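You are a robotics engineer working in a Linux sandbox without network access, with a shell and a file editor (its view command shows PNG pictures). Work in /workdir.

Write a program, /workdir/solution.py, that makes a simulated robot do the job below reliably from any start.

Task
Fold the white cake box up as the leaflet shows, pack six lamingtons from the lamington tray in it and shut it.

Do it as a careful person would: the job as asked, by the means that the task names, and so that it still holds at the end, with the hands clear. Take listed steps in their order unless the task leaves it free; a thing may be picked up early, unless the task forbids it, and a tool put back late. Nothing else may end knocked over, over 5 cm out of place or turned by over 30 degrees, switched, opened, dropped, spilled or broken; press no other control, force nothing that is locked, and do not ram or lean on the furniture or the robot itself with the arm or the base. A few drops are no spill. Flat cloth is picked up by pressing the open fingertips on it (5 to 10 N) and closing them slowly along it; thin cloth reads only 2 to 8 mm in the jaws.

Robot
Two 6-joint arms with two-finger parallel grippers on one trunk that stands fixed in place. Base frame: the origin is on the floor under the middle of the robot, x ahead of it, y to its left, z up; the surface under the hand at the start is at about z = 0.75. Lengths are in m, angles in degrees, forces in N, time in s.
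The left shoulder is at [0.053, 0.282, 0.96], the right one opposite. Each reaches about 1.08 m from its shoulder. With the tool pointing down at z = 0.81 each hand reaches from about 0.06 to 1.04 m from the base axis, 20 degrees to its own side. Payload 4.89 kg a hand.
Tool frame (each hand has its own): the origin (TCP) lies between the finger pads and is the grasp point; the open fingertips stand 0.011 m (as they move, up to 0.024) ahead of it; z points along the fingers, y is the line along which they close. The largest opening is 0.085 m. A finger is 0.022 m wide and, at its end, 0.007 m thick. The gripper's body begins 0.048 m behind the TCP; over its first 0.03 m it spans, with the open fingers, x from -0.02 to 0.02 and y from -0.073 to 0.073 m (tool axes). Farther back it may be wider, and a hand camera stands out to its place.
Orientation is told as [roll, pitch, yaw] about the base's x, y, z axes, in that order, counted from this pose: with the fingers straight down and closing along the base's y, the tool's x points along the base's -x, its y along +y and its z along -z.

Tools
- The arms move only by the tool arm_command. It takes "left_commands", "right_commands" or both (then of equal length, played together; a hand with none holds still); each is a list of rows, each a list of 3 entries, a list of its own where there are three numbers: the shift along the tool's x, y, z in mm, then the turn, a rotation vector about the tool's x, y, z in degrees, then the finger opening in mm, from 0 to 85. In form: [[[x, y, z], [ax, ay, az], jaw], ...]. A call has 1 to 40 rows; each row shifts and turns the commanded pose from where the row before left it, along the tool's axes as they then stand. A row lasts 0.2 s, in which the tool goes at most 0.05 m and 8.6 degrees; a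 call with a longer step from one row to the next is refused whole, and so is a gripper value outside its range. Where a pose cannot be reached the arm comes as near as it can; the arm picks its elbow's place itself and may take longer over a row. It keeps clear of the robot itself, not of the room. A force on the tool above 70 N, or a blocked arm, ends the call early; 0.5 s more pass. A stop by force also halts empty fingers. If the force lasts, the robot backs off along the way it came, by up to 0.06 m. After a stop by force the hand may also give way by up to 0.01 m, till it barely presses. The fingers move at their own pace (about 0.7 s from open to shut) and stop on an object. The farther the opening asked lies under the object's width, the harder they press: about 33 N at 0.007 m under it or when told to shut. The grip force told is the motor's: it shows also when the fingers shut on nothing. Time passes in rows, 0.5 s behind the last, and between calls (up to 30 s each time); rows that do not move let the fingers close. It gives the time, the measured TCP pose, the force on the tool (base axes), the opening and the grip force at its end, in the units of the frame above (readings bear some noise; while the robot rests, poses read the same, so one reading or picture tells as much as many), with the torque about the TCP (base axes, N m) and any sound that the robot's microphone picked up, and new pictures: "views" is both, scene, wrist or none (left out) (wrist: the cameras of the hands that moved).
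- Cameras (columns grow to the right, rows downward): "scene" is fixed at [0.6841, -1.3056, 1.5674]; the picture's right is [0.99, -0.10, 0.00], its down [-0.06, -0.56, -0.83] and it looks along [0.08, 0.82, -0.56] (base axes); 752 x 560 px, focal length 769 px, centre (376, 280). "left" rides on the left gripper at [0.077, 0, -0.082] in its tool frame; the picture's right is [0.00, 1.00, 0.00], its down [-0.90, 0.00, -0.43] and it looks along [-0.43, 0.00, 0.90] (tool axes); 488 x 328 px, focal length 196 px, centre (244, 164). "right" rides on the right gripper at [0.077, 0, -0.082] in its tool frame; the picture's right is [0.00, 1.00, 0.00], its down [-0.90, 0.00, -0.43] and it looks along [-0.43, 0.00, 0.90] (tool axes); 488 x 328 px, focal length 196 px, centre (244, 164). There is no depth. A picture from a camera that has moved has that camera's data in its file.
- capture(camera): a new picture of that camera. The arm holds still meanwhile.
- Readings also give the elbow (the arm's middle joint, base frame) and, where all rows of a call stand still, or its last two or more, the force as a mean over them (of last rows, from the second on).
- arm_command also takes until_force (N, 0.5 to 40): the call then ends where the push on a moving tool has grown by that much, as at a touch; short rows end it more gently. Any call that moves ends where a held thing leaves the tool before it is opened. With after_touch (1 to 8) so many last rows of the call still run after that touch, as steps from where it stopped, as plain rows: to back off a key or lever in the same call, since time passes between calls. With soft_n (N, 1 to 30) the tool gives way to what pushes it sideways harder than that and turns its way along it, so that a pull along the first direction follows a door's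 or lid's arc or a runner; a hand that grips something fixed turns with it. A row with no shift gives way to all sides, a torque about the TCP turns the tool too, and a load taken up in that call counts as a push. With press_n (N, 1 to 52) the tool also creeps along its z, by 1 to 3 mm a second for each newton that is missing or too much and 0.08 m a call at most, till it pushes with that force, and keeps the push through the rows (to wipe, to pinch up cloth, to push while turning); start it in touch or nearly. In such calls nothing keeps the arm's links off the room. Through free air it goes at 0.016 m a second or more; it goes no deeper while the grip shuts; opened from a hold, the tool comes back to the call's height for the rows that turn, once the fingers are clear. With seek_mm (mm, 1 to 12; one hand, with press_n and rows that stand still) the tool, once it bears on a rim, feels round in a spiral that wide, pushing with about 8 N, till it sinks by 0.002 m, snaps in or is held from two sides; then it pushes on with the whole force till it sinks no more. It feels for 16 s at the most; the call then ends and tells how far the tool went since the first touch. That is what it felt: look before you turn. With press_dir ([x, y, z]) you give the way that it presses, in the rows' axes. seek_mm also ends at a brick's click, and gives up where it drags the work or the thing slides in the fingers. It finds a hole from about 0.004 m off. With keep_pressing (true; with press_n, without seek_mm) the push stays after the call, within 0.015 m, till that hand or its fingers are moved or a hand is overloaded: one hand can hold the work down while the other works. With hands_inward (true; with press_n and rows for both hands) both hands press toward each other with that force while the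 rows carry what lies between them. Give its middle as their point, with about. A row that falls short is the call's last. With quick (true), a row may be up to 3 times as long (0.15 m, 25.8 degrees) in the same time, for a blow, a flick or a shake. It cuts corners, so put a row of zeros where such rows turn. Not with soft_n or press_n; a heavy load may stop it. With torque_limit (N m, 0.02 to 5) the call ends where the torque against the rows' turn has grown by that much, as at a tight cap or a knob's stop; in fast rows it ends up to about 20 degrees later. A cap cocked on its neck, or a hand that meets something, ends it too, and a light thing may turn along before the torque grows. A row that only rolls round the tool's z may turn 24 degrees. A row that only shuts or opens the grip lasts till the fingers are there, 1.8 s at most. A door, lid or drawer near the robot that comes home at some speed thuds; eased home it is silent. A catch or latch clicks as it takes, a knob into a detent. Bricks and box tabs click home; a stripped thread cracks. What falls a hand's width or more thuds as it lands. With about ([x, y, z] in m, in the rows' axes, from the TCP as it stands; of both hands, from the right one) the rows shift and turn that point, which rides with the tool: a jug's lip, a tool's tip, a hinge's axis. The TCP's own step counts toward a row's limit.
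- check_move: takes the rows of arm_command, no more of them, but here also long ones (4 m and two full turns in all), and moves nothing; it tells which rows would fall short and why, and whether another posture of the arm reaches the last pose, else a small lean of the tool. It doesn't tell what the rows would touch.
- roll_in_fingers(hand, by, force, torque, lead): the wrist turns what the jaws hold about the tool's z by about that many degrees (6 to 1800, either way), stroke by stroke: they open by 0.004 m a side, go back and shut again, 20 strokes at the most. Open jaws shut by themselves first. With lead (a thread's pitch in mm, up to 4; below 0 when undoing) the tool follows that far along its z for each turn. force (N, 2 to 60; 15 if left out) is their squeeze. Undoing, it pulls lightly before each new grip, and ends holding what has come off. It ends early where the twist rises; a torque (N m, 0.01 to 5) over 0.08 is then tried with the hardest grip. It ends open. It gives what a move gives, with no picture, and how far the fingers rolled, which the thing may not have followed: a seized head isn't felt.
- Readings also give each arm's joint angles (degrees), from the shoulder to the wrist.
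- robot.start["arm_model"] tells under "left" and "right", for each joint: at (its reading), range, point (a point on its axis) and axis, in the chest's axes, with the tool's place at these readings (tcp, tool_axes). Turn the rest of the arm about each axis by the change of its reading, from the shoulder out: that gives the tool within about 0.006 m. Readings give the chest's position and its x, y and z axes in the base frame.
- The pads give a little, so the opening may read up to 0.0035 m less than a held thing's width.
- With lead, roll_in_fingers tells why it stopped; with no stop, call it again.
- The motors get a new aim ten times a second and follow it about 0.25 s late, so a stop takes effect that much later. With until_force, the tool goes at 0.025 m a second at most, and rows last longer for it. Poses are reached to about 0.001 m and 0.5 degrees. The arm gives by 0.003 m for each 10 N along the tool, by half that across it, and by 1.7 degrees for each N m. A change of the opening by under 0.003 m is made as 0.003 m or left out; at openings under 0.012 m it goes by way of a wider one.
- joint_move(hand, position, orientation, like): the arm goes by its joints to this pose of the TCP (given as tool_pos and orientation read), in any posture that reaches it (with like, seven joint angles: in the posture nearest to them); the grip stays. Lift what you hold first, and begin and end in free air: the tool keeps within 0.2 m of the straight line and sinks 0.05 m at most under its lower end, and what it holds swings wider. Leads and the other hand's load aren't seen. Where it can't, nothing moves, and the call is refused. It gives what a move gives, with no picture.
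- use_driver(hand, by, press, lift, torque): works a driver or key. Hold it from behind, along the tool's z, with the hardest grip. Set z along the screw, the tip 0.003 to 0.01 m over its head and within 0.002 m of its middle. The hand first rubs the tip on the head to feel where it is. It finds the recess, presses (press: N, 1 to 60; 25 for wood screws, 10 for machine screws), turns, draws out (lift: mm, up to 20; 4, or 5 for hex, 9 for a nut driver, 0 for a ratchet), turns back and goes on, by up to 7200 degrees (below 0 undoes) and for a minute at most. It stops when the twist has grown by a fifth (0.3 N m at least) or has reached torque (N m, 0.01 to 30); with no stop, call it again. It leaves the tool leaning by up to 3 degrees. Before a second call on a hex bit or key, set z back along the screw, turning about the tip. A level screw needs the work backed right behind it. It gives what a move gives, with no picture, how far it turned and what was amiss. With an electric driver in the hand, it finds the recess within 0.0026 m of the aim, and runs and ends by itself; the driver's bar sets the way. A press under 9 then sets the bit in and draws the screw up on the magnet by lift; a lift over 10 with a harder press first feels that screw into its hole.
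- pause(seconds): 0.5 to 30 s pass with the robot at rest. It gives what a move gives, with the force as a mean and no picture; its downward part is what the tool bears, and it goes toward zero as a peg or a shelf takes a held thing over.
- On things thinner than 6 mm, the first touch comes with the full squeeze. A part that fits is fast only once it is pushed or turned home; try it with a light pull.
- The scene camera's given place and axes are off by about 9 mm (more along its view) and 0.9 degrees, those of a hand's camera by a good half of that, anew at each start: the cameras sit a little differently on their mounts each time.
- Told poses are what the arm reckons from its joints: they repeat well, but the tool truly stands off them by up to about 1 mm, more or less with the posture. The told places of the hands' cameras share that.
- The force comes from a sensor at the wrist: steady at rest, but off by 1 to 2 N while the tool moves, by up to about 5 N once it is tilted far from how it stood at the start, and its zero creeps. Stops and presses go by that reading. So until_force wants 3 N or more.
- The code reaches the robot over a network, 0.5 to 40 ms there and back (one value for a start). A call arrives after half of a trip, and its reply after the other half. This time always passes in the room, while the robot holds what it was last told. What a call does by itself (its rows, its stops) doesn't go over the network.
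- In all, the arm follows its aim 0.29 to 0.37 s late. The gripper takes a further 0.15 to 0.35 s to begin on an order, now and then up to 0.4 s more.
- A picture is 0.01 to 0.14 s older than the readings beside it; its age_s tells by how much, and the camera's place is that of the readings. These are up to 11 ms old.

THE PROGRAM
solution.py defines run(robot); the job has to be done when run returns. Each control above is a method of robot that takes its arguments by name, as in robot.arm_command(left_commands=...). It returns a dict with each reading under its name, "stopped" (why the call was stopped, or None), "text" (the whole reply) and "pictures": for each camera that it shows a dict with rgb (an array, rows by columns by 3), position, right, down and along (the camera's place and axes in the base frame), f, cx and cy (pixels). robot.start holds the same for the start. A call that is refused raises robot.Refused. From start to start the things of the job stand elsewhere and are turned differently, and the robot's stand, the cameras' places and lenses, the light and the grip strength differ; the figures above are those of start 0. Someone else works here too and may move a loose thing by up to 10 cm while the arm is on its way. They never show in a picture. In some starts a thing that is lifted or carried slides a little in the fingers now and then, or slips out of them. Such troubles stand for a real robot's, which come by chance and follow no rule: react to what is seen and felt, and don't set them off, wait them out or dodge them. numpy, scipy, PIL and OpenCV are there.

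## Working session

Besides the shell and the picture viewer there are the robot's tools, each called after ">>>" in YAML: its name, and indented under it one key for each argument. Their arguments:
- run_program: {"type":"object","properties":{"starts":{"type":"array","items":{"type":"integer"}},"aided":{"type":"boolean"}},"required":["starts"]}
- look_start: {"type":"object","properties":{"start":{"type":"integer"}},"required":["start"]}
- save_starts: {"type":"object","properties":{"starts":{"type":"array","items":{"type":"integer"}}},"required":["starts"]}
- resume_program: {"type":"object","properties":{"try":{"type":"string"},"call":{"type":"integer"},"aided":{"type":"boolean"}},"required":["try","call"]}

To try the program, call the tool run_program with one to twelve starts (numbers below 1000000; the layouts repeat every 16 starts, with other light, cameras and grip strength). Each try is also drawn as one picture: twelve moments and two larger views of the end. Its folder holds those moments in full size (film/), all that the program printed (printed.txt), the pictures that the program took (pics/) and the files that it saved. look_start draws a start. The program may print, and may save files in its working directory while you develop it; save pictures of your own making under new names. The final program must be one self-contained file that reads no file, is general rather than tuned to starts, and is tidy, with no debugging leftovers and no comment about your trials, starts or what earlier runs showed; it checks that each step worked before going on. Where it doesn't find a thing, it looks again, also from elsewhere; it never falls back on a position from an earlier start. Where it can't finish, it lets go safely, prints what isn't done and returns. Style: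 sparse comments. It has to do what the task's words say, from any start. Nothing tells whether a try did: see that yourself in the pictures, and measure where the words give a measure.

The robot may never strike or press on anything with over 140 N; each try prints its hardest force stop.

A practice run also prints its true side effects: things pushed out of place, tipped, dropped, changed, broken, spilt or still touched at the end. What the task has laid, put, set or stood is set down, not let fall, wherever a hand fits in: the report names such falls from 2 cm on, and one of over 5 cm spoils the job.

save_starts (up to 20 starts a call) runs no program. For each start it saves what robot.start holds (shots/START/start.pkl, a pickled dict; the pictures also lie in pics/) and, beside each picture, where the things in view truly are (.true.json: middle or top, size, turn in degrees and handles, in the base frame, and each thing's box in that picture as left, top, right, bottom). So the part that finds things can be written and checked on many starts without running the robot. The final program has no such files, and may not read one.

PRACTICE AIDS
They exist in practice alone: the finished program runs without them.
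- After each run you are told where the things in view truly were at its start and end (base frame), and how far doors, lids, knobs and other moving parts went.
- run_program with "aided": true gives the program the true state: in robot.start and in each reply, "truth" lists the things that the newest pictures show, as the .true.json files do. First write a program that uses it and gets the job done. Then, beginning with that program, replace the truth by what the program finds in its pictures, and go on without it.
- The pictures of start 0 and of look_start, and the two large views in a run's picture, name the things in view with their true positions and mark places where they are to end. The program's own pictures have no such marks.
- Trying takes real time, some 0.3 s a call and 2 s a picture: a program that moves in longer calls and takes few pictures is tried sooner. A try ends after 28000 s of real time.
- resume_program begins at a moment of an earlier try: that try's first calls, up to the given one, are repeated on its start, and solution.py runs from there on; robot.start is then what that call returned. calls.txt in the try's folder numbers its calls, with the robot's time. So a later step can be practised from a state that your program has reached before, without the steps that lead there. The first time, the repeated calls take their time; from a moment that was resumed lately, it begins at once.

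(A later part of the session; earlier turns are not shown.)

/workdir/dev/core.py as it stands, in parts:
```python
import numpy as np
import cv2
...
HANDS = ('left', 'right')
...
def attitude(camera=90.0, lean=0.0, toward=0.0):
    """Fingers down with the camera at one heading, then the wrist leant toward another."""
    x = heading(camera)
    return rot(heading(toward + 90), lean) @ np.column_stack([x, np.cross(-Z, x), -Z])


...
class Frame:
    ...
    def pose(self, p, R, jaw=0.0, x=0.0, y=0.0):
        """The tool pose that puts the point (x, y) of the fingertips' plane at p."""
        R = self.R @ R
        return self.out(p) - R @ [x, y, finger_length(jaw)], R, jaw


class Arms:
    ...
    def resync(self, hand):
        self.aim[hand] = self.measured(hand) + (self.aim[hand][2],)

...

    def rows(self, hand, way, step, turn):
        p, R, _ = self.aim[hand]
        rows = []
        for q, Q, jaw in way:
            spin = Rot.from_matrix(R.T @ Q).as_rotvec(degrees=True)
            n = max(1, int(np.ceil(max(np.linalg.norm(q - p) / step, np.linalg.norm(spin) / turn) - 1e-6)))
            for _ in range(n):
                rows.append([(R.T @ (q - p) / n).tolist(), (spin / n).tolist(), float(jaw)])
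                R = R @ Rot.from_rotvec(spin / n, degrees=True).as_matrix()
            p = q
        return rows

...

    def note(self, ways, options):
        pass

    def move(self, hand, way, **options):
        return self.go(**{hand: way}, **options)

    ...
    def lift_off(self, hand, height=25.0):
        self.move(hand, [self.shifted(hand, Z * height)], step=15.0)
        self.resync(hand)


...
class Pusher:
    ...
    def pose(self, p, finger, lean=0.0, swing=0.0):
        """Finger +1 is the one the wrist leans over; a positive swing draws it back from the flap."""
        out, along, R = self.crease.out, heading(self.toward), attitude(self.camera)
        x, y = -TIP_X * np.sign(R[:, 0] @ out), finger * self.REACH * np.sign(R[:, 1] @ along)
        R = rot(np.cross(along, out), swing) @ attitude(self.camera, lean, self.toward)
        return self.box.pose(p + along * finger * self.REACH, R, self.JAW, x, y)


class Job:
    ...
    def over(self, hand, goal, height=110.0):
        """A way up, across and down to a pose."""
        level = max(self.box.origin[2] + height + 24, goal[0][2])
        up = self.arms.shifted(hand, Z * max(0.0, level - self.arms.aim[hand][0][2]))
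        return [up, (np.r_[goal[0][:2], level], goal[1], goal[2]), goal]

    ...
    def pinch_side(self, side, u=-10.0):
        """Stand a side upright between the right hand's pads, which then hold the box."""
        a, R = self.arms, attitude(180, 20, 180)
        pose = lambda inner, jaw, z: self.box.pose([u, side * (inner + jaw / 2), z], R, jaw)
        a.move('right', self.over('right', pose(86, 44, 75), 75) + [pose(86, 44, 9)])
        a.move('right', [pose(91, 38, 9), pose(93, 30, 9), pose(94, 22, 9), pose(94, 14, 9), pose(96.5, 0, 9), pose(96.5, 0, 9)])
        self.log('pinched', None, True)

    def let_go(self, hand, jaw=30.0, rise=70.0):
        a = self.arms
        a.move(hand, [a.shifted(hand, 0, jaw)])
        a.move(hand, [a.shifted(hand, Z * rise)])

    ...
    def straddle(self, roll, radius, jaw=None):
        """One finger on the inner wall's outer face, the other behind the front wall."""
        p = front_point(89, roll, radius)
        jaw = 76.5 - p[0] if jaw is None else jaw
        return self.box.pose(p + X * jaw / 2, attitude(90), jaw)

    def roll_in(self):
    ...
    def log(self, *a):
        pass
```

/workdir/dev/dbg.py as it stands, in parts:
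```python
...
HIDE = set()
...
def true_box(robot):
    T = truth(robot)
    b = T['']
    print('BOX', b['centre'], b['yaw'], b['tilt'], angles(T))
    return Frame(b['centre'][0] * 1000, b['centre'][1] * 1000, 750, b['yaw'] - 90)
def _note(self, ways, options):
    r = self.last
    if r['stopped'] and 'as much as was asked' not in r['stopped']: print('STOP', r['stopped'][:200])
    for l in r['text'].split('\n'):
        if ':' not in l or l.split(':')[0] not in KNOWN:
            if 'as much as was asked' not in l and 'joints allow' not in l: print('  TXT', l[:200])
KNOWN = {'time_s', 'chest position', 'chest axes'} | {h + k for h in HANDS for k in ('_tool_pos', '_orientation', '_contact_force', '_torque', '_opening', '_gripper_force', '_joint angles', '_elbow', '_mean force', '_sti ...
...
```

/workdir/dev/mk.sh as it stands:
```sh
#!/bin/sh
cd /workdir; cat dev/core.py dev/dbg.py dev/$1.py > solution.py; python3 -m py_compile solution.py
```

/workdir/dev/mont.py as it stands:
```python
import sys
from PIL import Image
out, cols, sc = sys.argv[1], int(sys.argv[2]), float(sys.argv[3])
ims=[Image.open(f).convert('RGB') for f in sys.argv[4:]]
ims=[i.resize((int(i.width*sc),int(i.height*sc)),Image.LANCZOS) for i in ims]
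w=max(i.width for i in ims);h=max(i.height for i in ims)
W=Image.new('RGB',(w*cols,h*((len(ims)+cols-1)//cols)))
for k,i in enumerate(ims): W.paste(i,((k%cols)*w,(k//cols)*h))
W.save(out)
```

>>> resume_program:
  try: "023_start11"
  call: 126
  aided: true

```text
start 11: the program ran to its end; ended at 188 s after 109 calls; force stops 2, the hardest at 105 N; side effects: cake box front is still touched; cake box inner is still touched; picture: runs/024_start11/film.png
truly, at the start (base frame, m): white cake box middle [0.712, -0.152, 0.751], turned -173.0 degrees; lamington middle [0.648, 0.213, 0.769], turned -121.0 degrees; white cake box inside top [0.712, -0.154, 0.753], turned -173.0 degrees; lamington middle [0.681, 0.281, 0.769], turned -113.0 degrees; lamington middle [0.818, 0.215, 0.769], turned -110.0 degrees; lamington middle [0.749, 0.248, 0.769], turned -118.0 degrees; lamington middle [0.785, 0.147, 0.769], turned -119.0 degrees; lamington middle [0.716, 0.18, 0.769], turned -112.0 degrees; white cake box right side middle [0.588, -0.167, 0.751], turned to 0.0 degrees (shut 90.0, open 0.0); white cake box right back ear middle [0.6, -0.266, 0.751], turned to 0.0 degrees (shut 90.0, open 0.0); white cake box right front ear middle [0.577, -0.067, 0.751], turned to -0.0 degrees (shut 90.0, open 0.0); white cake box back wall middle [0.723, -0.253, 0.751], turned to -0.0 degrees (shut 90.0, open 0.0); white cake box front wall middle [0.7, -0.051, 0.751], turned to -0.0 degrees (shut 90.0, open 0.0); white cake box right lid wing middle [0.623, -0.365, 0.751], turned to 0.0 degrees (shut 90.0, open 0.0); white cake box wall top middle [0.697, -0.021, 0.751], turned to -0.0 degrees (shut 90.0, open 0.0); white cake box inner wall middle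 [0.693, 0.01, 0.751], turned to -0.0 degrees (shut 90.0, open 0.0)
truly, at the end (base frame, m): white cake box middle [0.699, -0.205, 0.752], turned -179.0 degrees; lamington middle [0.648, 0.213, 0.769], turned -121.0 degrees; white cake box inside top [0.699, -0.207, 0.753], turned -179.0 degrees; lamington middle [0.681, 0.281, 0.769], turned -113.0 degrees; lamington middle [0.818, 0.215, 0.769], turned -110.0 degrees; lamington middle [0.749, 0.248, 0.769], turned -118.0 degrees; lamington middle [0.785, 0.147, 0.769], turned -119.0 degrees; lamington middle [0.716, 0.18, 0.769], turned -112.0 degrees; white cake box wall top middle [0.698, -0.127, 0.809], turned to 46.6 degrees (shut 90.0, open 0.0); white cake box inner wall middle [0.698, -0.156, 0.808], turned to 57.3 degrees (shut 90.0, open 0.0); white cake box front wall middle [0.698, -0.128, 0.779], turned to 83.7 degrees (shut 90.0, open 0.0); white cake box right front ear middle [0.627, -0.134, 0.783], turned to 88.4 degrees (shut 90.0, open 0.0); white cake box left front ear middle [0.769, -0.133, 0.783], turned to 88.4 degrees (shut 90.0, open 0.0); white cake box right back ear middle [0.628, -0.279, 0.783], turned to 85.8 degrees (shut 90.0, open 0.0); white cake box left back ear middle [0.771, -0.278, 0.783], turned to 84.4 degrees (shut 90.0, open 0.0); white cake box left side middle [0.799, -0.204, 0.779], turned to 82.6 degrees (shut 90.0, open 0.0)
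truly, parts that move: white cake box right side turns from 90 (shut) to 0 (open) degrees: 0 at the start, 0 to 82.2 on the way, 81.9 at the end; white cake box right back ear turns from 90 (shut) to 0 (open) degrees: 0 at the start, 0 to 86.1 on the way, 85.8 at the end; white cake box right front ear turns from 90 (shut) to 0 (open) degrees: -0 at the start, -0 to 105.4 on the way, 88.4 at the end; white cake box back wall turns from 90 (shut) to 0 (open) degrees: -0 at the start, -0 to 0.3 on the way, 0 at the end; white cake box front wall turns from 90 (shut) to 0 (open) degrees: -0 at the start, -1 to 91.4 on the way, 83.7 at the end; white cake box right lid wing turns from 90 (shut) to 0 (open) degrees: 0 at the start, 0 to 0.1 on the way, 0.1 at the end; white cake box wall top turns from 90 (shut) to 0 (open) degrees: -0 at the start, -0 to 58.3 on the way, 46.6 at the end; white cake box inner wall turns from 90 (shut) to 0 (open) degrees: -0 at the start, -0 to 57.3 on the way, 57.3 at the end
2, the hardest at 105 N
MISS left [-35.  -12.   -0.6] [-7.9  3.4  8.8]
173s open 8 l [19.  32.1 64.7] F[3.5 7.8 8.8] j8.8 fw=89.7 iw=33.2 lfe=95.4 ls=81.4 rfe=95.4 rs=81.4 wt=47.9
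  TXT stops so far: 2, the hardest at 105 N
MISS left [-34.6 -13.2  -1.2] [-6.2 -1.2  6.8]
174s open 16 l [22.4 31.8 64. ] F[-1.1  6.2  6.8] j16.8 fw=87.1 iw=34.8 lfe=91.6 ls=81.4 rfe=91.6 rs=81.4 wt=49.5
  TXT stops so far: 2, the hardest at 105 N
MISS left [-34.4 -13.3  -2.3] [-4.5 -3.2  4.5]
175s open 24 l [26.9 31.6 63.1] F[-3.1  4.6  4.5] j25.2 fw=85.1 iw=38.0 lfe=88.6 ls=81.6 rfe=88.6 rs=81.6 wt=50.5
  TXT stops so far: 2, the hardest at 105 N
MISS left [-33.5 -13.2  -3. ] [-2.6 -1.3  4.4]
176s open 32 l [31.6 31.1 62.3] F[-1.3  2.6  4.4] j33.5 fw=85.0 iw=39.1 lfe=88.6 ls=81.7 rfe=88.6 rs=81.7 wt=50.9
  TXT stops so far: 2, the hardest at 105 N
MISS left [-31.5 -12.   -2.6] [-2.  -0.8  4.6]
177s open 40 l [37.1 29.2 62.8] F[-0.8  2.   4.6] j41.6 fw=85.0 iw=39.1 lfe=88.6 ls=81.8 rfe=88.6 rs=81.8 wt=51.2
  TXT stops so far: 2, the hardest at 105 N
MISS left [-31.1 -12.7  -2.6] [-1.2 -0.8  5. ]
178s open 48 l [40.9 28.9 62.7] F[-0.8  1.2  5. ] j49.7 fw=85.1 iw=38.4 lfe=88.7 ls=81.8 rfe=88.7 rs=81.8 wt=51.4
  TXT stops so far: 2, the hardest at 105 N
MISS left [-29.4 -13.1  -1.3] [ 0.2 -3.3  7.7]
180s roll 100 l [39.9 27.3 55.4] F[-3.3 -0.1  7.7] j51.2 fw=85.1 iw=46.8 lfe=88.6 ls=82.1 rfe=88.6 rs=82.1 wt=50.3
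  TXT stops so far: 2, the hardest at 105 N
MISS left [-27.9 -12.2  -1.2] [ 0.7 -1.   6.6]
183s roll 115 l [42.2 25.6 44.7] F[-1.  -0.7  6.6] j48.4 fw=83.9 iw=42.9 lfe=88.4 ls=82.2 rfe=88.4 rs=82.2 wt=52.4
  TXT stops so far: 2, the hardest at 105 N
MISS left [-26.8 -13.   -1. ] [-1.7  0.5  8.9]
185s roll 130 l [44.5 24.5 36.7] F[0.5 1.7 8.9] j44.5 fw=83.4 iw=42.8 lfe=88.4 ls=81.9 rfe=88.4 rs=81.9 wt=51.3
  TXT stops so far: 2, the hardest at 105 N
MISS left [-26.4 -15.2   2.7] [-1.9 -4.9 12.6]
186s roll 145 l [46.1 24.2 34.9] F[-4.9  2.  12.6] j44.9 fw=83.5 iw=48.7 lfe=88.3 ls=82.0 rfe=88.3 wt=49.5
  TXT stops so far: 2, the hardest at 105 N
MISS left [-24.7 -15.4   2. ] [-0.4 -4.6 11.8]
187s roll 160 l [50.1 22.5 31. ] F[-4.6  0.5 11.8] j44.9 fw=83.6 iw=54.3 lfe=88.4 ls=82.3 rfe=88.4 wt=47.4
  TXT stops so far: 2, the hardest at 105 N
MISS left [-24.4 -15.7   2.2] [-0.6 -5.2 11.3]
188s roll 172 l [53.2 22.2 29.7] F[-5.2  0.7 11.3] j45.2 fw=83.7 iw=57.3 lfe=88.4 ls=82.6 rfe=88.4 wt=46.6
BOX [0.699, -0.205, 0.752] -179.0 0 fw=83.7 iw=57.3 lfe=88.4 ls=82.6 rfe=88.4 wt=46.6
```

```bash
cd /workdir && head -22 runs/024_start11/printed.txt
```

```text
BOX [0.719, -0.191, 0.751] -179.0 0 fw=38.7 ls=78.1 rs=76.9
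MISS right [ -2.    2.3 -14.2] [ 1.6 -2.  -2. ]
150s pinched l [202.6   2.8  82.4] F[-0.6  0.5 -0.4] j20.0 r [ -9.7 -96.7   8.9] F[-1.2 -1.9 -0.9] j2.9 fw=37.8 lfe=85.8 ls=89.8 rfe=79.8
BOX [0.719, -0.191, 0.752] -179.0 0 fw=37.8 lfe=85.8 ls=89.8 rfe=79.8
157s up l [ 80.6  -0.3 105. ] F[ 1.3 -0.3 -0.6] fw=88.5 iw=4.3 lfe=89.5 ls=89.8 rfe=89.1 rs=75.2 wt=5.1
158s roll 15 l [ 68.4  -0.3 106.4] F[1.8 0.2 0.4] fw=90.5 iw=7.7 lfe=90.0 ls=89.9 rfe=91.6 rs=75.2 wt=8.7
159s roll 30 l [ 56.6  -0.  102.7] F[4.  0.  0.2] fw=90.5 iw=13.0 lfe=90.1 ls=89.9 rfe=92.7 rs=75.2 wt=14.9
161s roll 45 l [46.8 -0.6 96.1] F[4.  0.5 0.6] fw=90.5 iw=13.8 lfe=90.2 ls=89.8 rfe=95.3 rs=75.6 wt=26.0
162s roll 60 l [39.1 -0.7 88.3] F[2.  0.6 3. ] fw=90.5 iw=13.8 lfe=90.2 ls=89.8 rfe=98.6 rs=76.2 wt=37.8
163s roll 72 l [35.4 -0.6 81.7] F[0.4 0.1 4.4] fw=90.5 iw=13.8 lfe=90.0 ls=89.8 rfe=101.6 rs=77.2 wt=47.0
164s roll 84 l [33.2 -0.7 73.9] F[-1.4 -0.6  5.5] fw=90.4 iw=13.8 lfe=90.0 ls=89.8 rfe=104.9 rs=79.4 wt=56.6
167s let go l [33.4 -0.7 73.1] F[-0.5 -0.7  4.1] r [-10.3 -95.8  80.1] F[-1.  -1.1 -1. ] j30.0 fw=90.4 iw=13.0 lfe=90.1 ls=87.9 rfe=105.4 rs=79.7 wt=58.3
STOP stopped in row 6 (left hand): the force on the tool passed its limit at 105 N (the readings are from after the stop) (hand on the other arm); the commanded pose is now the measured one
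  TXT stops so far: 1, the hardest at 105 N
  TXT stopped in row 6 (left hand): the force on the tool passed its limit at 105 N (the readings are from after the stop) (hand on the other arm); the commanded pose is now the measured one
STOP stopped in row 4 (right hand): the force on the tool passed its limit at 79 N (the readings are from after the stop) (hand on the other arm); the commanded pose is now the measured one
  TXT stops so far: 2, the hardest at 105 N
  TXT stopped in row 4 (right hand): the force on the tool passed its limit at 79 N (the readings are from after the stop) (hand on the other arm); the commanded pose is now the measured one
170s pinched l [22.9 31.1 67.1] F[0.4 0.7 1.9] r [-21.4  23.1  51.6] F[-1.6 -1.4 -0.3] j31.6 fw=90.2 iw=33.1 lfe=95.6 ls=81.1 rfe=95.7 rs=81.0 wt=44.5
BOX [0.695, -0.224, 0.751] -179.0 0 fw=90.0 iw=33.2 lfe=95.5 ls=81.1 rfe=95.6 rs=81.0 wt=45.6
  TXT stops so far: 2, the hardest at 105 N
MISS left [-34.6  -9.3   0.3] [-7.6 10.3 10.3]
```

```bash
cd /workdir && python3 - <<'E'
s=open('dev/core.py').read()
s=s.replace("""        a.move('right', self.over('right', pose(86, 44, 75), 75) + [pose(86, 44, 9)])
""","""        back = lambda p: (p[0] - self.box.R @ X * 110,) + p[1:]
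        via = [back(a.aim['right']), back(pose(86, 44, 85))] if side > 0 else self.over('right', pose(86, 44, 75), 75)
        a.move('right', via + [pose(86, 44, 75), pose(86, 44, 9)])
""")
open('dev/core.py','w').write(s)
s=open('dev/dbg.py').read()
s+='''
def _spheres(p, R, jaw):
    S = []
    for sg in (-1, 1):
        S += [(0, sg * (jaw / 2 + 4), 12, 11), (0, sg * (jaw / 2 + 8), -8, 12), (0, sg * (jaw * .35 + 22), -28, 16), (0, sg * (44 + jaw * .12), -55, 20)]
    S += [(0, 0, -68, 22), (0, 0, -110, 42), (0, 0, -150, 42), (0, 0, -200, 45), (0, 0, -250, 55), (77, 0, -95, 26), (50, 0, -120, 20)]
    S = np.array(S, float)
    return p + S[:, :3] @ R.T, S[:, 3]
def _gap(A, B):
    (p, r), (q, s) = _spheres(*A), _spheres(*B)
    return (np.linalg.norm(p[:, None] - q[None], axis=2) - r[:, None] - s[None]).min()
def _dense(a, way):
    out = []
    for b in way:
        for t in np.linspace(0, 1, 7)[1:]:
            out.append((a[0] + (b[0] - a[0]) * t, a[1] @ Rot.from_rotvec(Rot.from_matrix(a[1].T @ b[1]).as_rotvec() * t).as_matrix(), b[2]))
        a = b
    return out
_go2 = Arms.go
def go2(self, *a, **k):
    P = {h: _dense(self.aim[h], k[h]) if k.get(h) else [self.aim[h]] for h in HANDS}
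    n = max(map(len, P.values()))
    g = min(_gap(P['left'][min(i, len(P['left']) - 1)], P['right'][min(i, len(P['right']) - 1)]) for i in range(n))
    if g < 12: print(f'CLOSE {g:.0f} at {self.last["time_s"]:.0f}s')
    return _go2(self, *a, **k)
Arms.go = go2
'''
s=s.replace("if 'as much as was asked' not in l and","if 'stops so far' not in l and 'stopped in row' not in l and 'as much as was asked' not in l and")
open('dev/dbg.py','w').write(s)
E
cat > dev/x3.py <<'E'
def run(robot):
    HIDE.update(['lbe','rbe'])
    a = Arms(robot)
    j = Job(a, true_box(robot))
    j.pinch_side(1)
    true_box(robot)
    j.roll_in()
    true_box(robot)
E
dev/mk.sh x3;  grep -n -E " 16[6-8]\." runs/024_start11/calls.txt
```

```text
169:169 166.8 s arm_command
170:170 166.8 s capture
171:171 166.8 s capture
172:172 166.8 s capture
173:173 168.4 s arm_command
```

>>> resume_program:
  try: "024_start11"
  call: 172
  aided: true

```text
start 11: the program ran to its end; ended at 191 s after 66 calls; force stops 0; side effects: cake box front is still touched; cake box inner is still touched; cake box right side is still touched; picture: runs/025_start11/film.png
truly, at the start (base frame, m): white cake box middle [0.712, -0.152, 0.751], turned -173.0 degrees; lamington middle [0.648, 0.213, 0.769], turned -121.0 degrees; white cake box inside top [0.712, -0.154, 0.753], turned -173.0 degrees; lamington middle [0.681, 0.281, 0.769], turned -113.0 degrees; lamington middle [0.818, 0.215, 0.769], turned -110.0 degrees; lamington middle [0.749, 0.248, 0.769], turned -118.0 degrees; lamington middle [0.785, 0.147, 0.769], turned -119.0 degrees; lamington middle [0.716, 0.18, 0.769], turned -112.0 degrees; white cake box right side middle [0.588, -0.167, 0.751], turned to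 0.0 degrees (shut 90.0, open 0.0); white cake box right back ear middle [0.6, -0.266, 0.751], turned to 0.0 degrees (shut 90.0, open 0.0); white cake box right front ear middle [0.577, -0.067, 0.751], turned to -0.0 degrees (shut 90.0, open 0.0); white cake box back wall middle [0.723, -0.253, 0.751], turned to -0.0 degrees (shut 90.0, open 0.0); white cake box front wall middle [0.7, -0.051, 0.751], turned to -0.0 degrees (shut 90.0, open 0.0); white cake box right lid wing middle [0.623, -0.365, 0.751], turned to 0.0 degrees (shut 90.0, open 0.0); white cake box wall top middle [0.697, -0.021, 0.751], turned to -0.0 degrees (shut 90.0, open 0.0); white cake box inner wall middle [0.693, 0.01, 0.751], turned to -0.0 degrees (shut 90.0, open 0.0)
truly, at the end (base frame, m): white cake box middle [0.718, -0.191, 0.752], turned -178.0 degrees; white cake box inside top [0.718, -0.193, 0.753], turned -178.0 degrees; lamington middle [0.818, 0.215, 0.769], turned -110.0 degrees; lamington middle [0.749, 0.248, 0.769], turned -118.0 degrees; lamington middle [0.785, 0.147, 0.769], turned -119.0 degrees; lamington middle [0.716, 0.18, 0.769], turned -112.0 degrees; white cake box wall top middle [0.715, -0.119, 0.806], turned to 96.7 degrees (shut 90.0, open 0.0); white cake box right side middle [0.621, -0.194, 0.779], turned to 90.0 degrees (shut 90.0, open 0.0); white cake box inner wall middle [0.716, -0.132, 0.78], turned to 63.5 degrees (shut 90.0, open 0.0); white cake box front wall middle [0.715, -0.116, 0.779], turned to 89.0 degrees (shut 90.0, open 0.0); white cake box right back ear middle [0.653, -0.266, 0.779], turned to 86.0 degrees (shut 90.0, open 0.0); white cake box right front ear middle [0.648, -0.122, 0.779], turned to 89.6 degrees (shut 90.0, open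 0.0); white cake box left side middle [0.814, -0.188, 0.779], turned to 90.3 degrees (shut 90.0, open 0.0); white cake box back wall middle [0.721, -0.293, 0.752], turned to -0.1 degrees (shut 90.0, open 0.0); white cake box left back ear middle [0.787, -0.262, 0.779], turned to 84.6 degrees (shut 90.0, open 0.0); white cake box right lid wing middle [0.612, -0.396, 0.752], turned to 0.1 degrees (shut 90.0, open 0.0)
truly, parts that move: white cake box right side turns from 90 (shut) to 0 (open) degrees: 0 at the start, 0 to 90 on the way, 90 at the end; white cake box right back ear turns from 90 (shut) to 0 (open) degrees: 0 at the start, 0 to 86.1 on the way, 86 at the end; white cake box right front ear turns from 90 (shut) to 0 (open) degrees: -0 at the start, -0 to 105.7 on the way, 89.6 at the end; white cake box back wall turns from 90 (shut) to 0 (open) degrees: -0 at the start, -0.1 to 0.3 on the way, -0.1 at the end; white cake box front wall turns from 90 (shut) to 0 (open) degrees: -0 at the start, -0 to 90.5 on the way, 89 at the end; white cake box right lid wing turns from 90 (shut) to 0 (open) degrees: 0 at the start, 0 to 0.1 on the way, 0.1 at the end; white cake box wall top turns from 90 (shut) to 0 (open) degrees: -0 at the start, -0 to 98.3 on the way, 96.7 at the end; white cake box inner wall turns from 90 (shut) to 0 (open) degrees: -0 at the start, -0 to 63.5 on the way, 63.5 at the end
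BOX [0.718, -0.192, 0.751] -178.0 0 fw=90.4 iw=13.0 lfe=90.1 ls=87.9 rfe=105.4 rs=79.7 wt=58.3
172s pinched l [35.  -2.5 72. ] F[-0.2 -1.4  2.8] r [-11.4  97.6   8.5] F[-2.2  2.5  1.8] j3.2 fw=90.4 iw=9.5 lfe=90.2 ls=88.0 rfe=90.0 rs=89.9 wt=62.7
BOX [0.717, -0.192, 0.751] -178.0 0 fw=90.4 iw=9.5 lfe=90.2 ls=88.0 rfe=90.0 rs=89.9 wt=62.7
173s open 0 l [27.7  0.3 63.7] F[ 1.7 -0.8  2.5] fw=90.5 iw=10.3 lfe=90.0 ls=88.5 rfe=90.0 rs=89.9 wt=73.4
175s open 8 l [31.3  0.3 63.5] F[-1.4 -0.7  2.4] j8.1 fw=90.0 iw=10.0 lfe=89.6 ls=88.6 rfe=89.6 rs=89.8 wt=74.7
176s open 16 l [36.1  0.6 63.6] F[-1.3  0.4  2.1] j16.4 fw=88.0 iw=9.4 lfe=89.4 ls=88.0 rfe=89.5 rs=89.7 wt=76.9
178s open 24 l [40.1  0.5 63.8] F[-0.8  0.2  2.5] j24.4 fw=88.1 iw=9.0 lfe=90.7 ls=87.7 rfe=89.5 rs=89.7 wt=77.1
179s open 32 l [44.4  0.4 63.4] F[-1.   0.3  2.1] j32.4 fw=87.8 iw=8.6 lfe=90.3 ls=87.8 rfe=89.5 rs=89.7 wt=78.1
180s open 40 l [49.3  0.1 64.4] F[-0.9  1.   2.7] j40.8 fw=87.3 iw=8.5 lfe=89.7 ls=87.7 rfe=89.4 rs=89.7 wt=78.1
181s open 48 l [53.4  0.2 63.2] F[-1.3  0.7  2.3] j48.0 fw=86.6 iw=8.3 lfe=89.3 ls=87.8 rfe=89.4 rs=89.7 wt=79.6
183s roll 100 l [53.3  0.2 55.5] F[-0.6  0.6  4.5] j48.4 fw=86.4 iw=9.7 lfe=89.3 ls=88.6 rfe=89.4 rs=89.7 wt=87.3
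STOP stopped in row 3 (left hand): the held thing left the tool; the commanded pose is now the measured one
185s roll 115 l [55.1  0.  44.6] F[ 0.6 -0.   4.2] j43.6 fw=90.4 iw=12.0 lfe=93.6 ls=90.4 rfe=90.0 rs=89.9 wt=96.3
186s roll 130 l [56.9 -0.  38.4] F[-0.3  0.8  5.5] j38.0 fw=90.5 iw=21.8 lfe=93.0 ls=90.5 rfe=90.1 rs=90.0 wt=98.3
188s roll 145 l [60.7 -0.3 32.1] F[-1.1 -0.2  5.6] j30.8 fw=90.4 iw=37.6 lfe=91.2 ls=90.5 rfe=90.0 rs=90.0 wt=98.2
STOP stopped in row 2 (left hand): the held thing left the tool; the commanded pose is now the measured one
189s roll 160 l [64.7 -0.3 28.9] F[-0.3 -0.2  1.2] j22.4 fw=90.4 iw=55.3 ls=90.5 rfe=90.0 rs=90.0 wt=97.8
191s roll 172 l [67.5 -0.5 29. ] F[-3.2  1.9  7.2] j18.9 fw=89.0 iw=63.5 ls=90.3 rfe=89.6 rs=90.0 wt=96.7
BOX [0.718, -0.191, 0.752] -178.0 0 fw=89.0 iw=63.5 ls=90.3 rfe=89.6 rs=90.0 wt=96.7
```

```bash
cd /workdir && python3 - <<'E'
s=open('dev/core.py').read()
i=s.index('    def rows('); k=s.index('    def note(')
s=s[:i]+'''    def steps(self, hand, way, step, turn):
        p, R, _ = self.aim[hand]
        poses = []
        for q, Q, jaw in way:
            spin = Rot.from_matrix(R.T @ Q).as_rotvec(degrees=True)
            n = max(1, int(np.ceil(max(np.linalg.norm(q - p) / step, np.linalg.norm(spin) / turn) - 1e-6)))
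            for k in np.arange(1, n + 1) / n:
                poses.append((p + (q - p) * k, R @ Rot.from_rotvec(spin * k, degrees=True).as_matrix(), jaw))
            p, R = q, Q
        return poses

    def rows(self, hand, poses):
        rows = []
        for (p, R, _), (q, Q, jaw) in zip([self.aim[hand]] + poses, poses):
            spin = Rot.from_matrix(R.T @ Q).as_rotvec(degrees=True)
            rows.append([(R.T @ (q - p)).tolist(), spin.tolist(), float(jaw)])
        return rows

    def go(self, step=45.0, turn=8.4, left=None, right=None, carrying=False, **options):
        """Follow a way of poses with one hand or both; tells whether it ran to its end."""
        ways = {h: w for h, w in zip(HANDS, (left, right)) if w}
        while True:
            ways = {h: self.steps(h, w, step, turn) for h, w in ways.items()}
            n = max(map(len, ways.values()))
            ways = {h: w + w[-1:] * (n - len(w)) for h, w in ways.items()}
            done = min(n, 40)
            self.last = self.robot.arm_command(**{h + '_commands': self.rows(h, w[:done]) for h, w in ways.items()}, **options)
            self.note(ways, options)
            stop = self.last['stopped']
            for h, w in ways.items():
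                self.aim[h] = w[done - 1]
                if stop or 'press_n' in options or 'out of reach' in self.last['text']:
                    self.resync(h)
            if stop:
                if carrying or 'left the tool' not in stop:
                    return False
                row = re.search(r'row (\\d+)', stop)
                done = int(row.group(1)) - 1 if row else done - 1
            if done == n:
                return True
            ways = {h: w[done:] for h, w in ways.items()}

'''+s[k:]
s=s.replace("import numpy as np","import re\n\nimport numpy as np")
open('dev/core.py','w').write(s)
E
cat > dev/x3.py <<'E'
def run(robot):
    HIDE.update(['lbe','rbe'])
    a = Arms(robot)
    j = Job(a, true_box(robot))
    for jaw, u in ((15, 69), (12, 70.5), (0, 70.7), (0, 70.7)):
        a.move('left', [j.box.pose([u, 0, 22], attitude(90), jaw)], step=4.0)
        j.log(f'sq {jaw}', None, True)
        print(a.last['text'][-200:] if 'click' in a.last['text'] else '', a.last['left_gripper_force'], a.last.get('sound'))
    j.let_go('left')
    j.log('free', None, True)
    j.let_go('right')
    true_box(robot)
    print(a.last.keys())
E
dev/mk.sh x3;  tail -3 runs/025_start11/calls.txt
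```

```text
236 191.2 s capture
237 191.2 s capture
238 191.2 s capture
```

>>> resume_program:
  try: "025_start11"
  call: 238
  aided: true

```text
start 11: the program ran to its end; ended at 201 s after 29 calls; force stops 0; side effects: none; picture: runs/026_start11/film.png
truly, at the start (base frame, m): white cake box middle [0.712, -0.152, 0.751], turned -173.0 degrees; lamington middle [0.648, 0.213, 0.769], turned -121.0 degrees; white cake box inside top [0.712, -0.154, 0.753], turned -173.0 degrees; lamington middle [0.681, 0.281, 0.769], turned -113.0 degrees; lamington middle [0.818, 0.215, 0.769], turned -110.0 degrees; lamington middle [0.749, 0.248, 0.769], turned -118.0 degrees; lamington middle [0.785, 0.147, 0.769], turned -119.0 degrees; lamington middle [0.716, 0.18, 0.769], turned -112.0 degrees; white cake box right side middle [0.588, -0.167, 0.751], turned to 0.0 degrees (shut 90.0, open 0.0); white cake box right back ear middle [0.6, -0.266, 0.751], turned to 0.0 degrees (shut 90.0, open 0.0); white cake box right front ear middle [0.577, -0.067, 0.751], turned to -0.0 degrees (shut 90.0, open 0.0); white cake box back wall middle [0.723, -0.253, 0.751], turned to -0.0 degrees (shut 90.0, open 0.0); white cake box front wall middle [0.7, -0.051, 0.751], turned to -0.0 degrees (shut 90.0, open 0.0); white cake box right lid wing middle [0.623, -0.365, 0.751], turned to 0.0 degrees (shut 90.0, open 0.0); white cake box wall top middle [0.697, -0.021, 0.751], turned to -0.0 degrees (shut 90.0, open 0.0); white cake box inner wall middle [0.693, 0.01, 0.751], turned to -0.0 degrees (shut 90.0, open 0.0)
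truly, at the end (base frame, m): white cake box middle [0.718, -0.191, 0.752], turned -178.0 degrees; lamington middle [0.648, 0.213, 0.769], turned -121.0 degrees; white cake box inside top [0.718, -0.192, 0.753], turned -178.0 degrees; lamington middle [0.681, 0.281, 0.769], turned -113.0 degrees; lamington middle [0.818, 0.215, 0.769], turned -110.0 degrees; lamington middle [0.785, 0.147, 0.769], turned -119.0 degrees; white cake box inner wall middle [0.714, -0.107, 0.817], turned to 35.8 degrees (shut 90.0, open 0.0); white cake box wall top middle [0.713, -0.084, 0.798], turned to 56.6 degrees (shut 90.0, open 0.0); white cake box right side middle [0.616, -0.195, 0.779], turned to 79.4 degrees (shut 90.0, open 0.0); white cake box right back ear middle [0.648, -0.266, 0.784], turned to 86.0 degrees (shut 90.0, open 0.0); white cake box front wall middle [0.714, -0.1, 0.773], turned to 51.8 degrees (shut 90.0, open 0.0); white cake box left front ear middle [0.787, -0.113, 0.784], turned to 81.8 degrees (shut 90.0, open 0.0); white cake box right front ear middle [0.642, -0.118, 0.784], turned to 79.9 degrees (shut 90.0, open 0.0); white cake box left side middle [0.819, -0.187, 0.779], turned to 79.7 degrees (shut 90.0, open 0.0); white cake box back wall middle [0.721, -0.292, 0.752], turned to -0.0 degrees (shut 90.0, open 0.0); white cake box left back ear middle [0.793, -0.261, 0.784], turned to 84.6 degrees (shut 90.0, open 0.0)
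truly, parts that move: white cake box right side turns from 90 (shut) to 0 (open) degrees: 0 at the start, 0 to 90 on the way, 79.4 at the end; white cake box right back ear turns from 90 (shut) to 0 (open) degrees: 0 at the start, 0 to 86.1 on the way, 86 at the end; white cake box right front ear turns from 90 (shut) to 0 (open) degrees: -0 at the start, -0 to 105.7 on the way, 79.9 at the end; white cake box back wall turns from 90 (shut) to 0 (open) degrees: -0 at the start, -0.1 to -0 on the way, -0 at the end; white cake box front wall turns from 90 (shut) to 0 (open) degrees: -0 at the start, -0 to 90.5 on the way, 51.8 at the end; white cake box right lid wing turns from 90 (shut) to 0 (open) degrees: 0 at the start, 0 to 0.1 on the way, 0.1 at the end; white cake box wall top turns from 90 (shut) to 0 (open) degrees: -0 at the start, -0 to 98.3 on the way, 56.6 at the end; white cake box inner wall turns from 90 (shut) to 0 (open) degrees: -0 at the start, -0 to 64.5 on the way, 35.8 at the end
BOX [0.718, -0.191, 0.752] -178.0 0 fw=88.9 iw=63.5 ls=90.3 rfe=89.6 rs=90.0 wt=96.7
192s sq 15 l [66.8 -0.5 28.7] F[-7.3  1.5 19. ] j18.9 r [-11.7  96.9   8.5] F[ 0.6 -2.7 -0.6] j2.9 fw=88.9 iw=63.6 ls=90.3 rfe=89.6 rs=90.0 wt=96.7
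 13.0 None
MISS left [ 0.5 -3.2  6.5] [-0.8 -9.6 18.1]
194s sq 12 l [67.1 -0.5 28.7] F[-9.6  1.1 18.1] j18.5 r [-11.5  96.9   8.6] F[ 1.6 -2.6 -0.8] j2.9 fw=88.9 iw=64.0 ls=90.3 rfe=89.6 rs=89.9 wt=96.4
 22.2 None
MISS left [ 0.5 -3.3  7. ] [-0.7 -8.8 19.3]
195s sq 0 l [67.2 -0.5 28.7] F[-8.8  1.  19.3] j18.5 r [-11.4  96.9   8.6] F[ 1.7 -3.  -0.8] j2.9 fw=88.9 iw=64.3 ls=90.3 rfe=89.6 rs=89.9 wt=96.2
 22.5 None
MISS left [ 0.6 -3.3  7.3] [-0.9 -8.6 18.9]
196s sq 0 l [67.1 -0.5 29. ] F[-8.6  1.2 18.9] j18.5 r [-11.3  96.9   8.5] F[ 2.  -2.9 -0.7] j2.9 fw=88.9 iw=64.5 ls=90.3 rfe=89.6 rs=89.9 wt=96.1
 21.8 None
MISS left [ 0.4 -3.4  8. ] [ 0.1 -1.7  2.6]
198s free l [71.8 -0.1 88.6] F[ 0.2 -0.   0.1] j30.4 r [-12.1  96.9   8.6] F[-0.5 -0.6 -0.3] j2.9 fw=51.9 iw=35.8 lfe=81.8 ls=79.7 rfe=87.1 rs=89.6 wt=56.6
BOX [0.718, -0.191, 0.752] -178.0 0 fw=51.8 iw=35.8 lfe=81.8 ls=79.7 rfe=79.9 rs=79.4 wt=56.6
dict_keys(['stopped', 'text', 'time_s', 'left_tool_pos', 'left_orientation', 'left_contact_force', 'left_torque', 'left_opening', 'left_gripper_force', 'left_joint angles', 'left_elbow', 'right_tool_pos', 'right_orientation', 'right_contact_force', 'right_torque', 'right_opening', 'right_gripper_force', 'right_joint angles', 'right_elbow', "right joints allow a turn about the tool's z of", 'chest position', 'chest axes', 'truth', 'pictures'])
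```

```bash
cd /workdir && cat > dev/x3.py <<'E'
def run(robot):
    HIDE.update(['lbe','rbe','lfe','rfe'])
    a = Arms(robot)
    j = Job(a, true_box(robot))
    a.move('left', [j.straddle(roll, r) for roll, r in ((100, 42), (115, 43), (130, 44), (145, 45))], step=4.0)
    j.log('145', 'left', True)
    a.move('left', [j.straddle(158, 45)], step=4.0)
    j.log('158', 'left', True)
    for jaw, z in ((20, 14), (16, 16), (12, 18), (0, 19), (0, 17), (0, 14)):
        a.move('left', [j.box.pose([76 - max(jaw, 9.6) / 2, 0, z], attitude(90), jaw)], step=4.0)
        j.log(f'sq {jaw} {z}', 'left', True)
        print(a.last['left_gripper_force'])
    j.let_go('left')
    j.log('free', None, True)
    j.let_go('right')
    true_box(robot)
E
dev/mk.sh x3;  grep -n -E " 18[0-2]\." runs/025_start11/calls.txt
```

```text
204:204 180.3 s arm_command
205:205 180.3 s capture
206:206 180.3 s capture
207:207 180.4 s capture
208:208 181.4 s arm_command
209:209 181.4 s capture
210:210 181.5 s capture
211:211 181.5 s capture
212:212 182.7 s arm_command
213:213 182.8 s capture
214:214 182.8 s capture
215:215 182.8 s capture
```

>>> resume_program:
  try: "025_start11"
  call: 211
  aided: true

```text
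start 11: the program ran to its end; ended at 202 s after 47 calls; force stops 0; side effects: none; picture: runs/027_start11/film.png
truly, at the start (base frame, m): white cake box middle [0.712, -0.152, 0.751], turned -173.0 degrees; lamington middle [0.648, 0.213, 0.769], turned -121.0 degrees; white cake box inside top [0.712, -0.154, 0.753], turned -173.0 degrees; lamington middle [0.681, 0.281, 0.769], turned -113.0 degrees; lamington middle [0.818, 0.215, 0.769], turned -110.0 degrees; lamington middle [0.749, 0.248, 0.769], turned -118.0 degrees; lamington middle [0.785, 0.147, 0.769], turned -119.0 degrees; lamington middle [0.716, 0.18, 0.769], turned -112.0 degrees; white cake box right side middle [0.588, -0.167, 0.751], turned to 0.0 degrees (shut 90.0, open 0.0); white cake box right back ear middle [0.6, -0.266, 0.751], turned to 0.0 degrees (shut 90.0, open 0.0); white cake box right front ear middle [0.577, -0.067, 0.751], turned to -0.0 degrees (shut 90.0, open 0.0); white cake box back wall middle [0.723, -0.253, 0.751], turned to -0.0 degrees (shut 90.0, open 0.0); white cake box front wall middle [0.7, -0.051, 0.751], turned to -0.0 degrees (shut 90.0, open 0.0); white cake box right lid wing middle [0.623, -0.365, 0.751], turned to 0.0 degrees (shut 90.0, open 0.0); white cake box wall top middle [0.697, -0.021, 0.751], turned to -0.0 degrees (shut 90.0, open 0.0); white cake box inner wall middle [0.693, 0.01, 0.751], turned to -0.0 degrees (shut 90.0, open 0.0)
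truly, at the end (base frame, m): white cake box middle [0.718, -0.191, 0.752], turned -178.0 degrees; lamington middle [0.648, 0.213, 0.769], turned -121.0 degrees; white cake box inside top [0.718, -0.192, 0.753], turned -178.0 degrees; lamington middle [0.681, 0.281, 0.769], turned -113.0 degrees; lamington middle [0.818, 0.215, 0.769], turned -110.0 degrees; lamington middle [0.785, 0.147, 0.769], turned -119.0 degrees; white cake box wall top middle [0.715, -0.119, 0.808], turned to 71.8 degrees (shut 90.0, open 0.0); white cake box right side middle [0.621, -0.194, 0.779], turned to 89.6 degrees (shut 90.0, open 0.0); white cake box inner wall middle [0.715, -0.126, 0.782], turned to 101.6 degrees (shut 90.0, open 0.0); white cake box front wall middle [0.715, -0.116, 0.779], turned to 89.4 degrees (shut 90.0, open 0.0); white cake box right back ear middle [0.653, -0.266, 0.779], turned to 86.0 degrees (shut 90.0, open 0.0); white cake box right front ear middle [0.648, -0.122, 0.779], turned to 89.6 degrees (shut 90.0, open 0.0); white cake box left side middle [0.814, -0.187, 0.779], turned to 89.2 degrees (shut 90.0, open 0.0); white cake box back wall middle [0.721, -0.292, 0.751], turned to -0.0 degrees (shut 90.0, open 0.0); white cake box left back ear middle [0.788, -0.261, 0.779], turned to 84.6 degrees (shut 90.0, open 0.0); white cake box right lid wing middle [0.612, -0.396, 0.752], turned to 0.1 degrees (shut 90.0, open 0.0)
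truly, parts that move: white cake box right side turns from 90 (shut) to 0 (open) degrees: 0 at the start, 0 to 90 on the way, 89.6 at the end; white cake box right back ear turns from 90 (shut) to 0 (open) degrees: 0 at the start, 0 to 86.1 on the way, 86 at the end; white cake box right front ear turns from 90 (shut) to 0 (open) degrees: -0 at the start, -0 to 105.7 on the way, 89.6 at the end; white cake box back wall turns from 90 (shut) to 0 (open) degrees: -0 at the start, -0 to 0.4 on the way, -0 at the end; white cake box front wall turns from 90 (shut) to 0 (open) degrees: -0 at the start, -0 to 90.5 on the way, 89.4 at the end; white cake box right lid wing turns from 90 (shut) to 0 (open) degrees: 0 at the start, 0 to 0.1 on the way, 0.1 at the end; white cake box wall top turns from 90 (shut) to 0 (open) degrees: -0 at the start, -0 to 97.9 on the way, 71.8 at the end; white cake box inner wall turns from 90 (shut) to 0 (open) degrees: -0 at the start, -0 to 101.9 on the way, 101.6 at the end
BOX [0.718, -0.191, 0.751] -178.0 0 fw=86.6 iw=8.3 ls=87.7 rs=89.7 wt=79.6
STOP stopped in row 11 (left hand): the held thing left the tool; the commanded pose is now the measured one
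186s 145 l [58.1  0.4 24. ] F[-1.3  0.6  4.7] j36.0 fw=90.4 iw=41.6 ls=90.4 rs=90.0 wt=97.9
STOP stopped in row 2 (left hand): the held thing left the tool; the commanded pose is now the measured one
188s 158 l [62.2 -0.3 18. ] F[-2.4  0.7  2.8] j27.6 fw=90.2 iw=55.8 ls=90.4 rs=90.0 wt=97.4
190s sq 20 14 l [65.3  0.1 16.9] F[-3.7  0.3  6.6] j23.1 fw=88.9 iw=64.2 ls=90.1 rs=89.9 wt=96.2
8.2
192s sq 16 16 l [66.8 -0.1 17.1] F[-4.  -0.4  2.8] j22.0 fw=88.9 iw=69.2 ls=90.0 rs=89.8 wt=92.6
16.7
193s sq 12 18 l [68.7  0.1 17.8] F[-6.4  0.1  0.4] j20.0 fw=88.8 iw=78.9 ls=89.6 rs=89.7 wt=86.0
22.7
194s sq 0 19 l [69.3  0.5 17.9] F[-7.8  0.5 -0.4] j19.6 fw=88.8 iw=81.5 ls=89.6 rs=89.7 wt=84.2
20.6
196s sq 0 17 l [70.2 -0.  17.6] F[-5.3  1.4  2.5] j17.2 fw=89.0 iw=90.7 ls=89.5 rs=89.6 wt=78.2
26.4
197s sq 0 14 l [70.  -0.  17.3] F[-3.7  1.6  6.4] j16.8 fw=89.0 iw=92.2 ls=89.4 rs=89.6 wt=77.3
25.4
200s free l [71.6  0.2 83.8] F[-0.3 -0.1 -0.4] j30.4 r [-12.   96.7   8.5] F[-1.1 -0.6 -0.4] j2.9 fw=89.4 iw=101.7 ls=89.2 rs=89.6 wt=71.8
BOX [0.718, -0.191, 0.752] -178.0 0 fw=89.4 iw=101.6 ls=89.2 rs=89.6 wt=71.8
```

```bash
cd /workdir && f=$(ls runs/027_start11/pics/*_left.png | tail -6); g=$(ls runs/027_start11/pics/*_right.png | tail -3); python3 dev/mont.py /tmp/m.png 3 1 $f $g
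```

```text
(no output)
```

View /tmp/m.png

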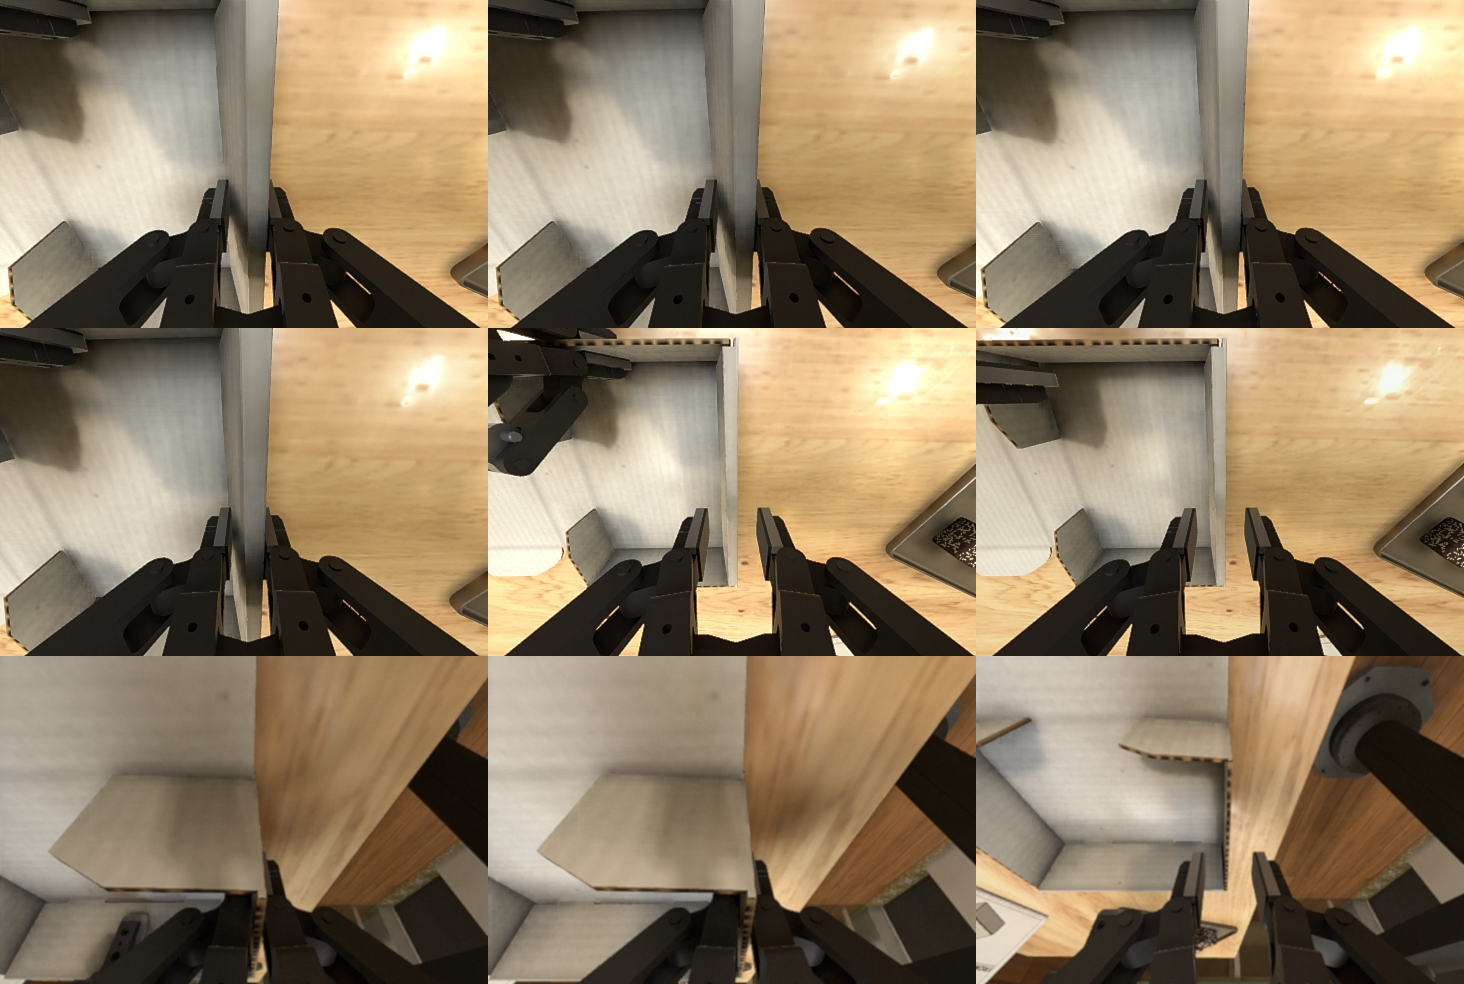

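```bash
cd /workdir && cat > dev/x3.py <<'E'
def run(robot):
    HIDE.update(['lbe','rbe','lfe','rfe'])
    a = Arms(robot)
    j = Job(a, true_box(robot))
    P = lambda u, z, jaw: j.box.pose([u, 0, z], attitude(90), jaw)
    a.move('left', [P(68, 70, 26), P(68, 10, 26)])
    for jaw, z in ((16, 10), (12, 11), (0, 12), (0, 12)):
        a.move('left', [P(76 - max(jaw, 9.6) / 2, z, jaw)], step=4.0)
        j.log(f'sq {jaw} {z}', 'left', True)
        print(a.last['left_gripper_force'])
    j.let_go('left')
    j.log('free', 'left', True)
    a.move('left', [j.box.pose([68, 0, 75], attitude(0))])
    for z in (60, 57, 54, 51, 48):
        a.move('left', [j.box.pose([68, 0, z], attitude(0))], step=4.0)
        j.log(f'top {z}', 'left', True)
    a.lift_off('left', 50)
    true_box(robot)
E
dev/mk.sh x3;  tail -1 runs/027_start11/calls.txt
```

```text
258 202.4 s capture
```

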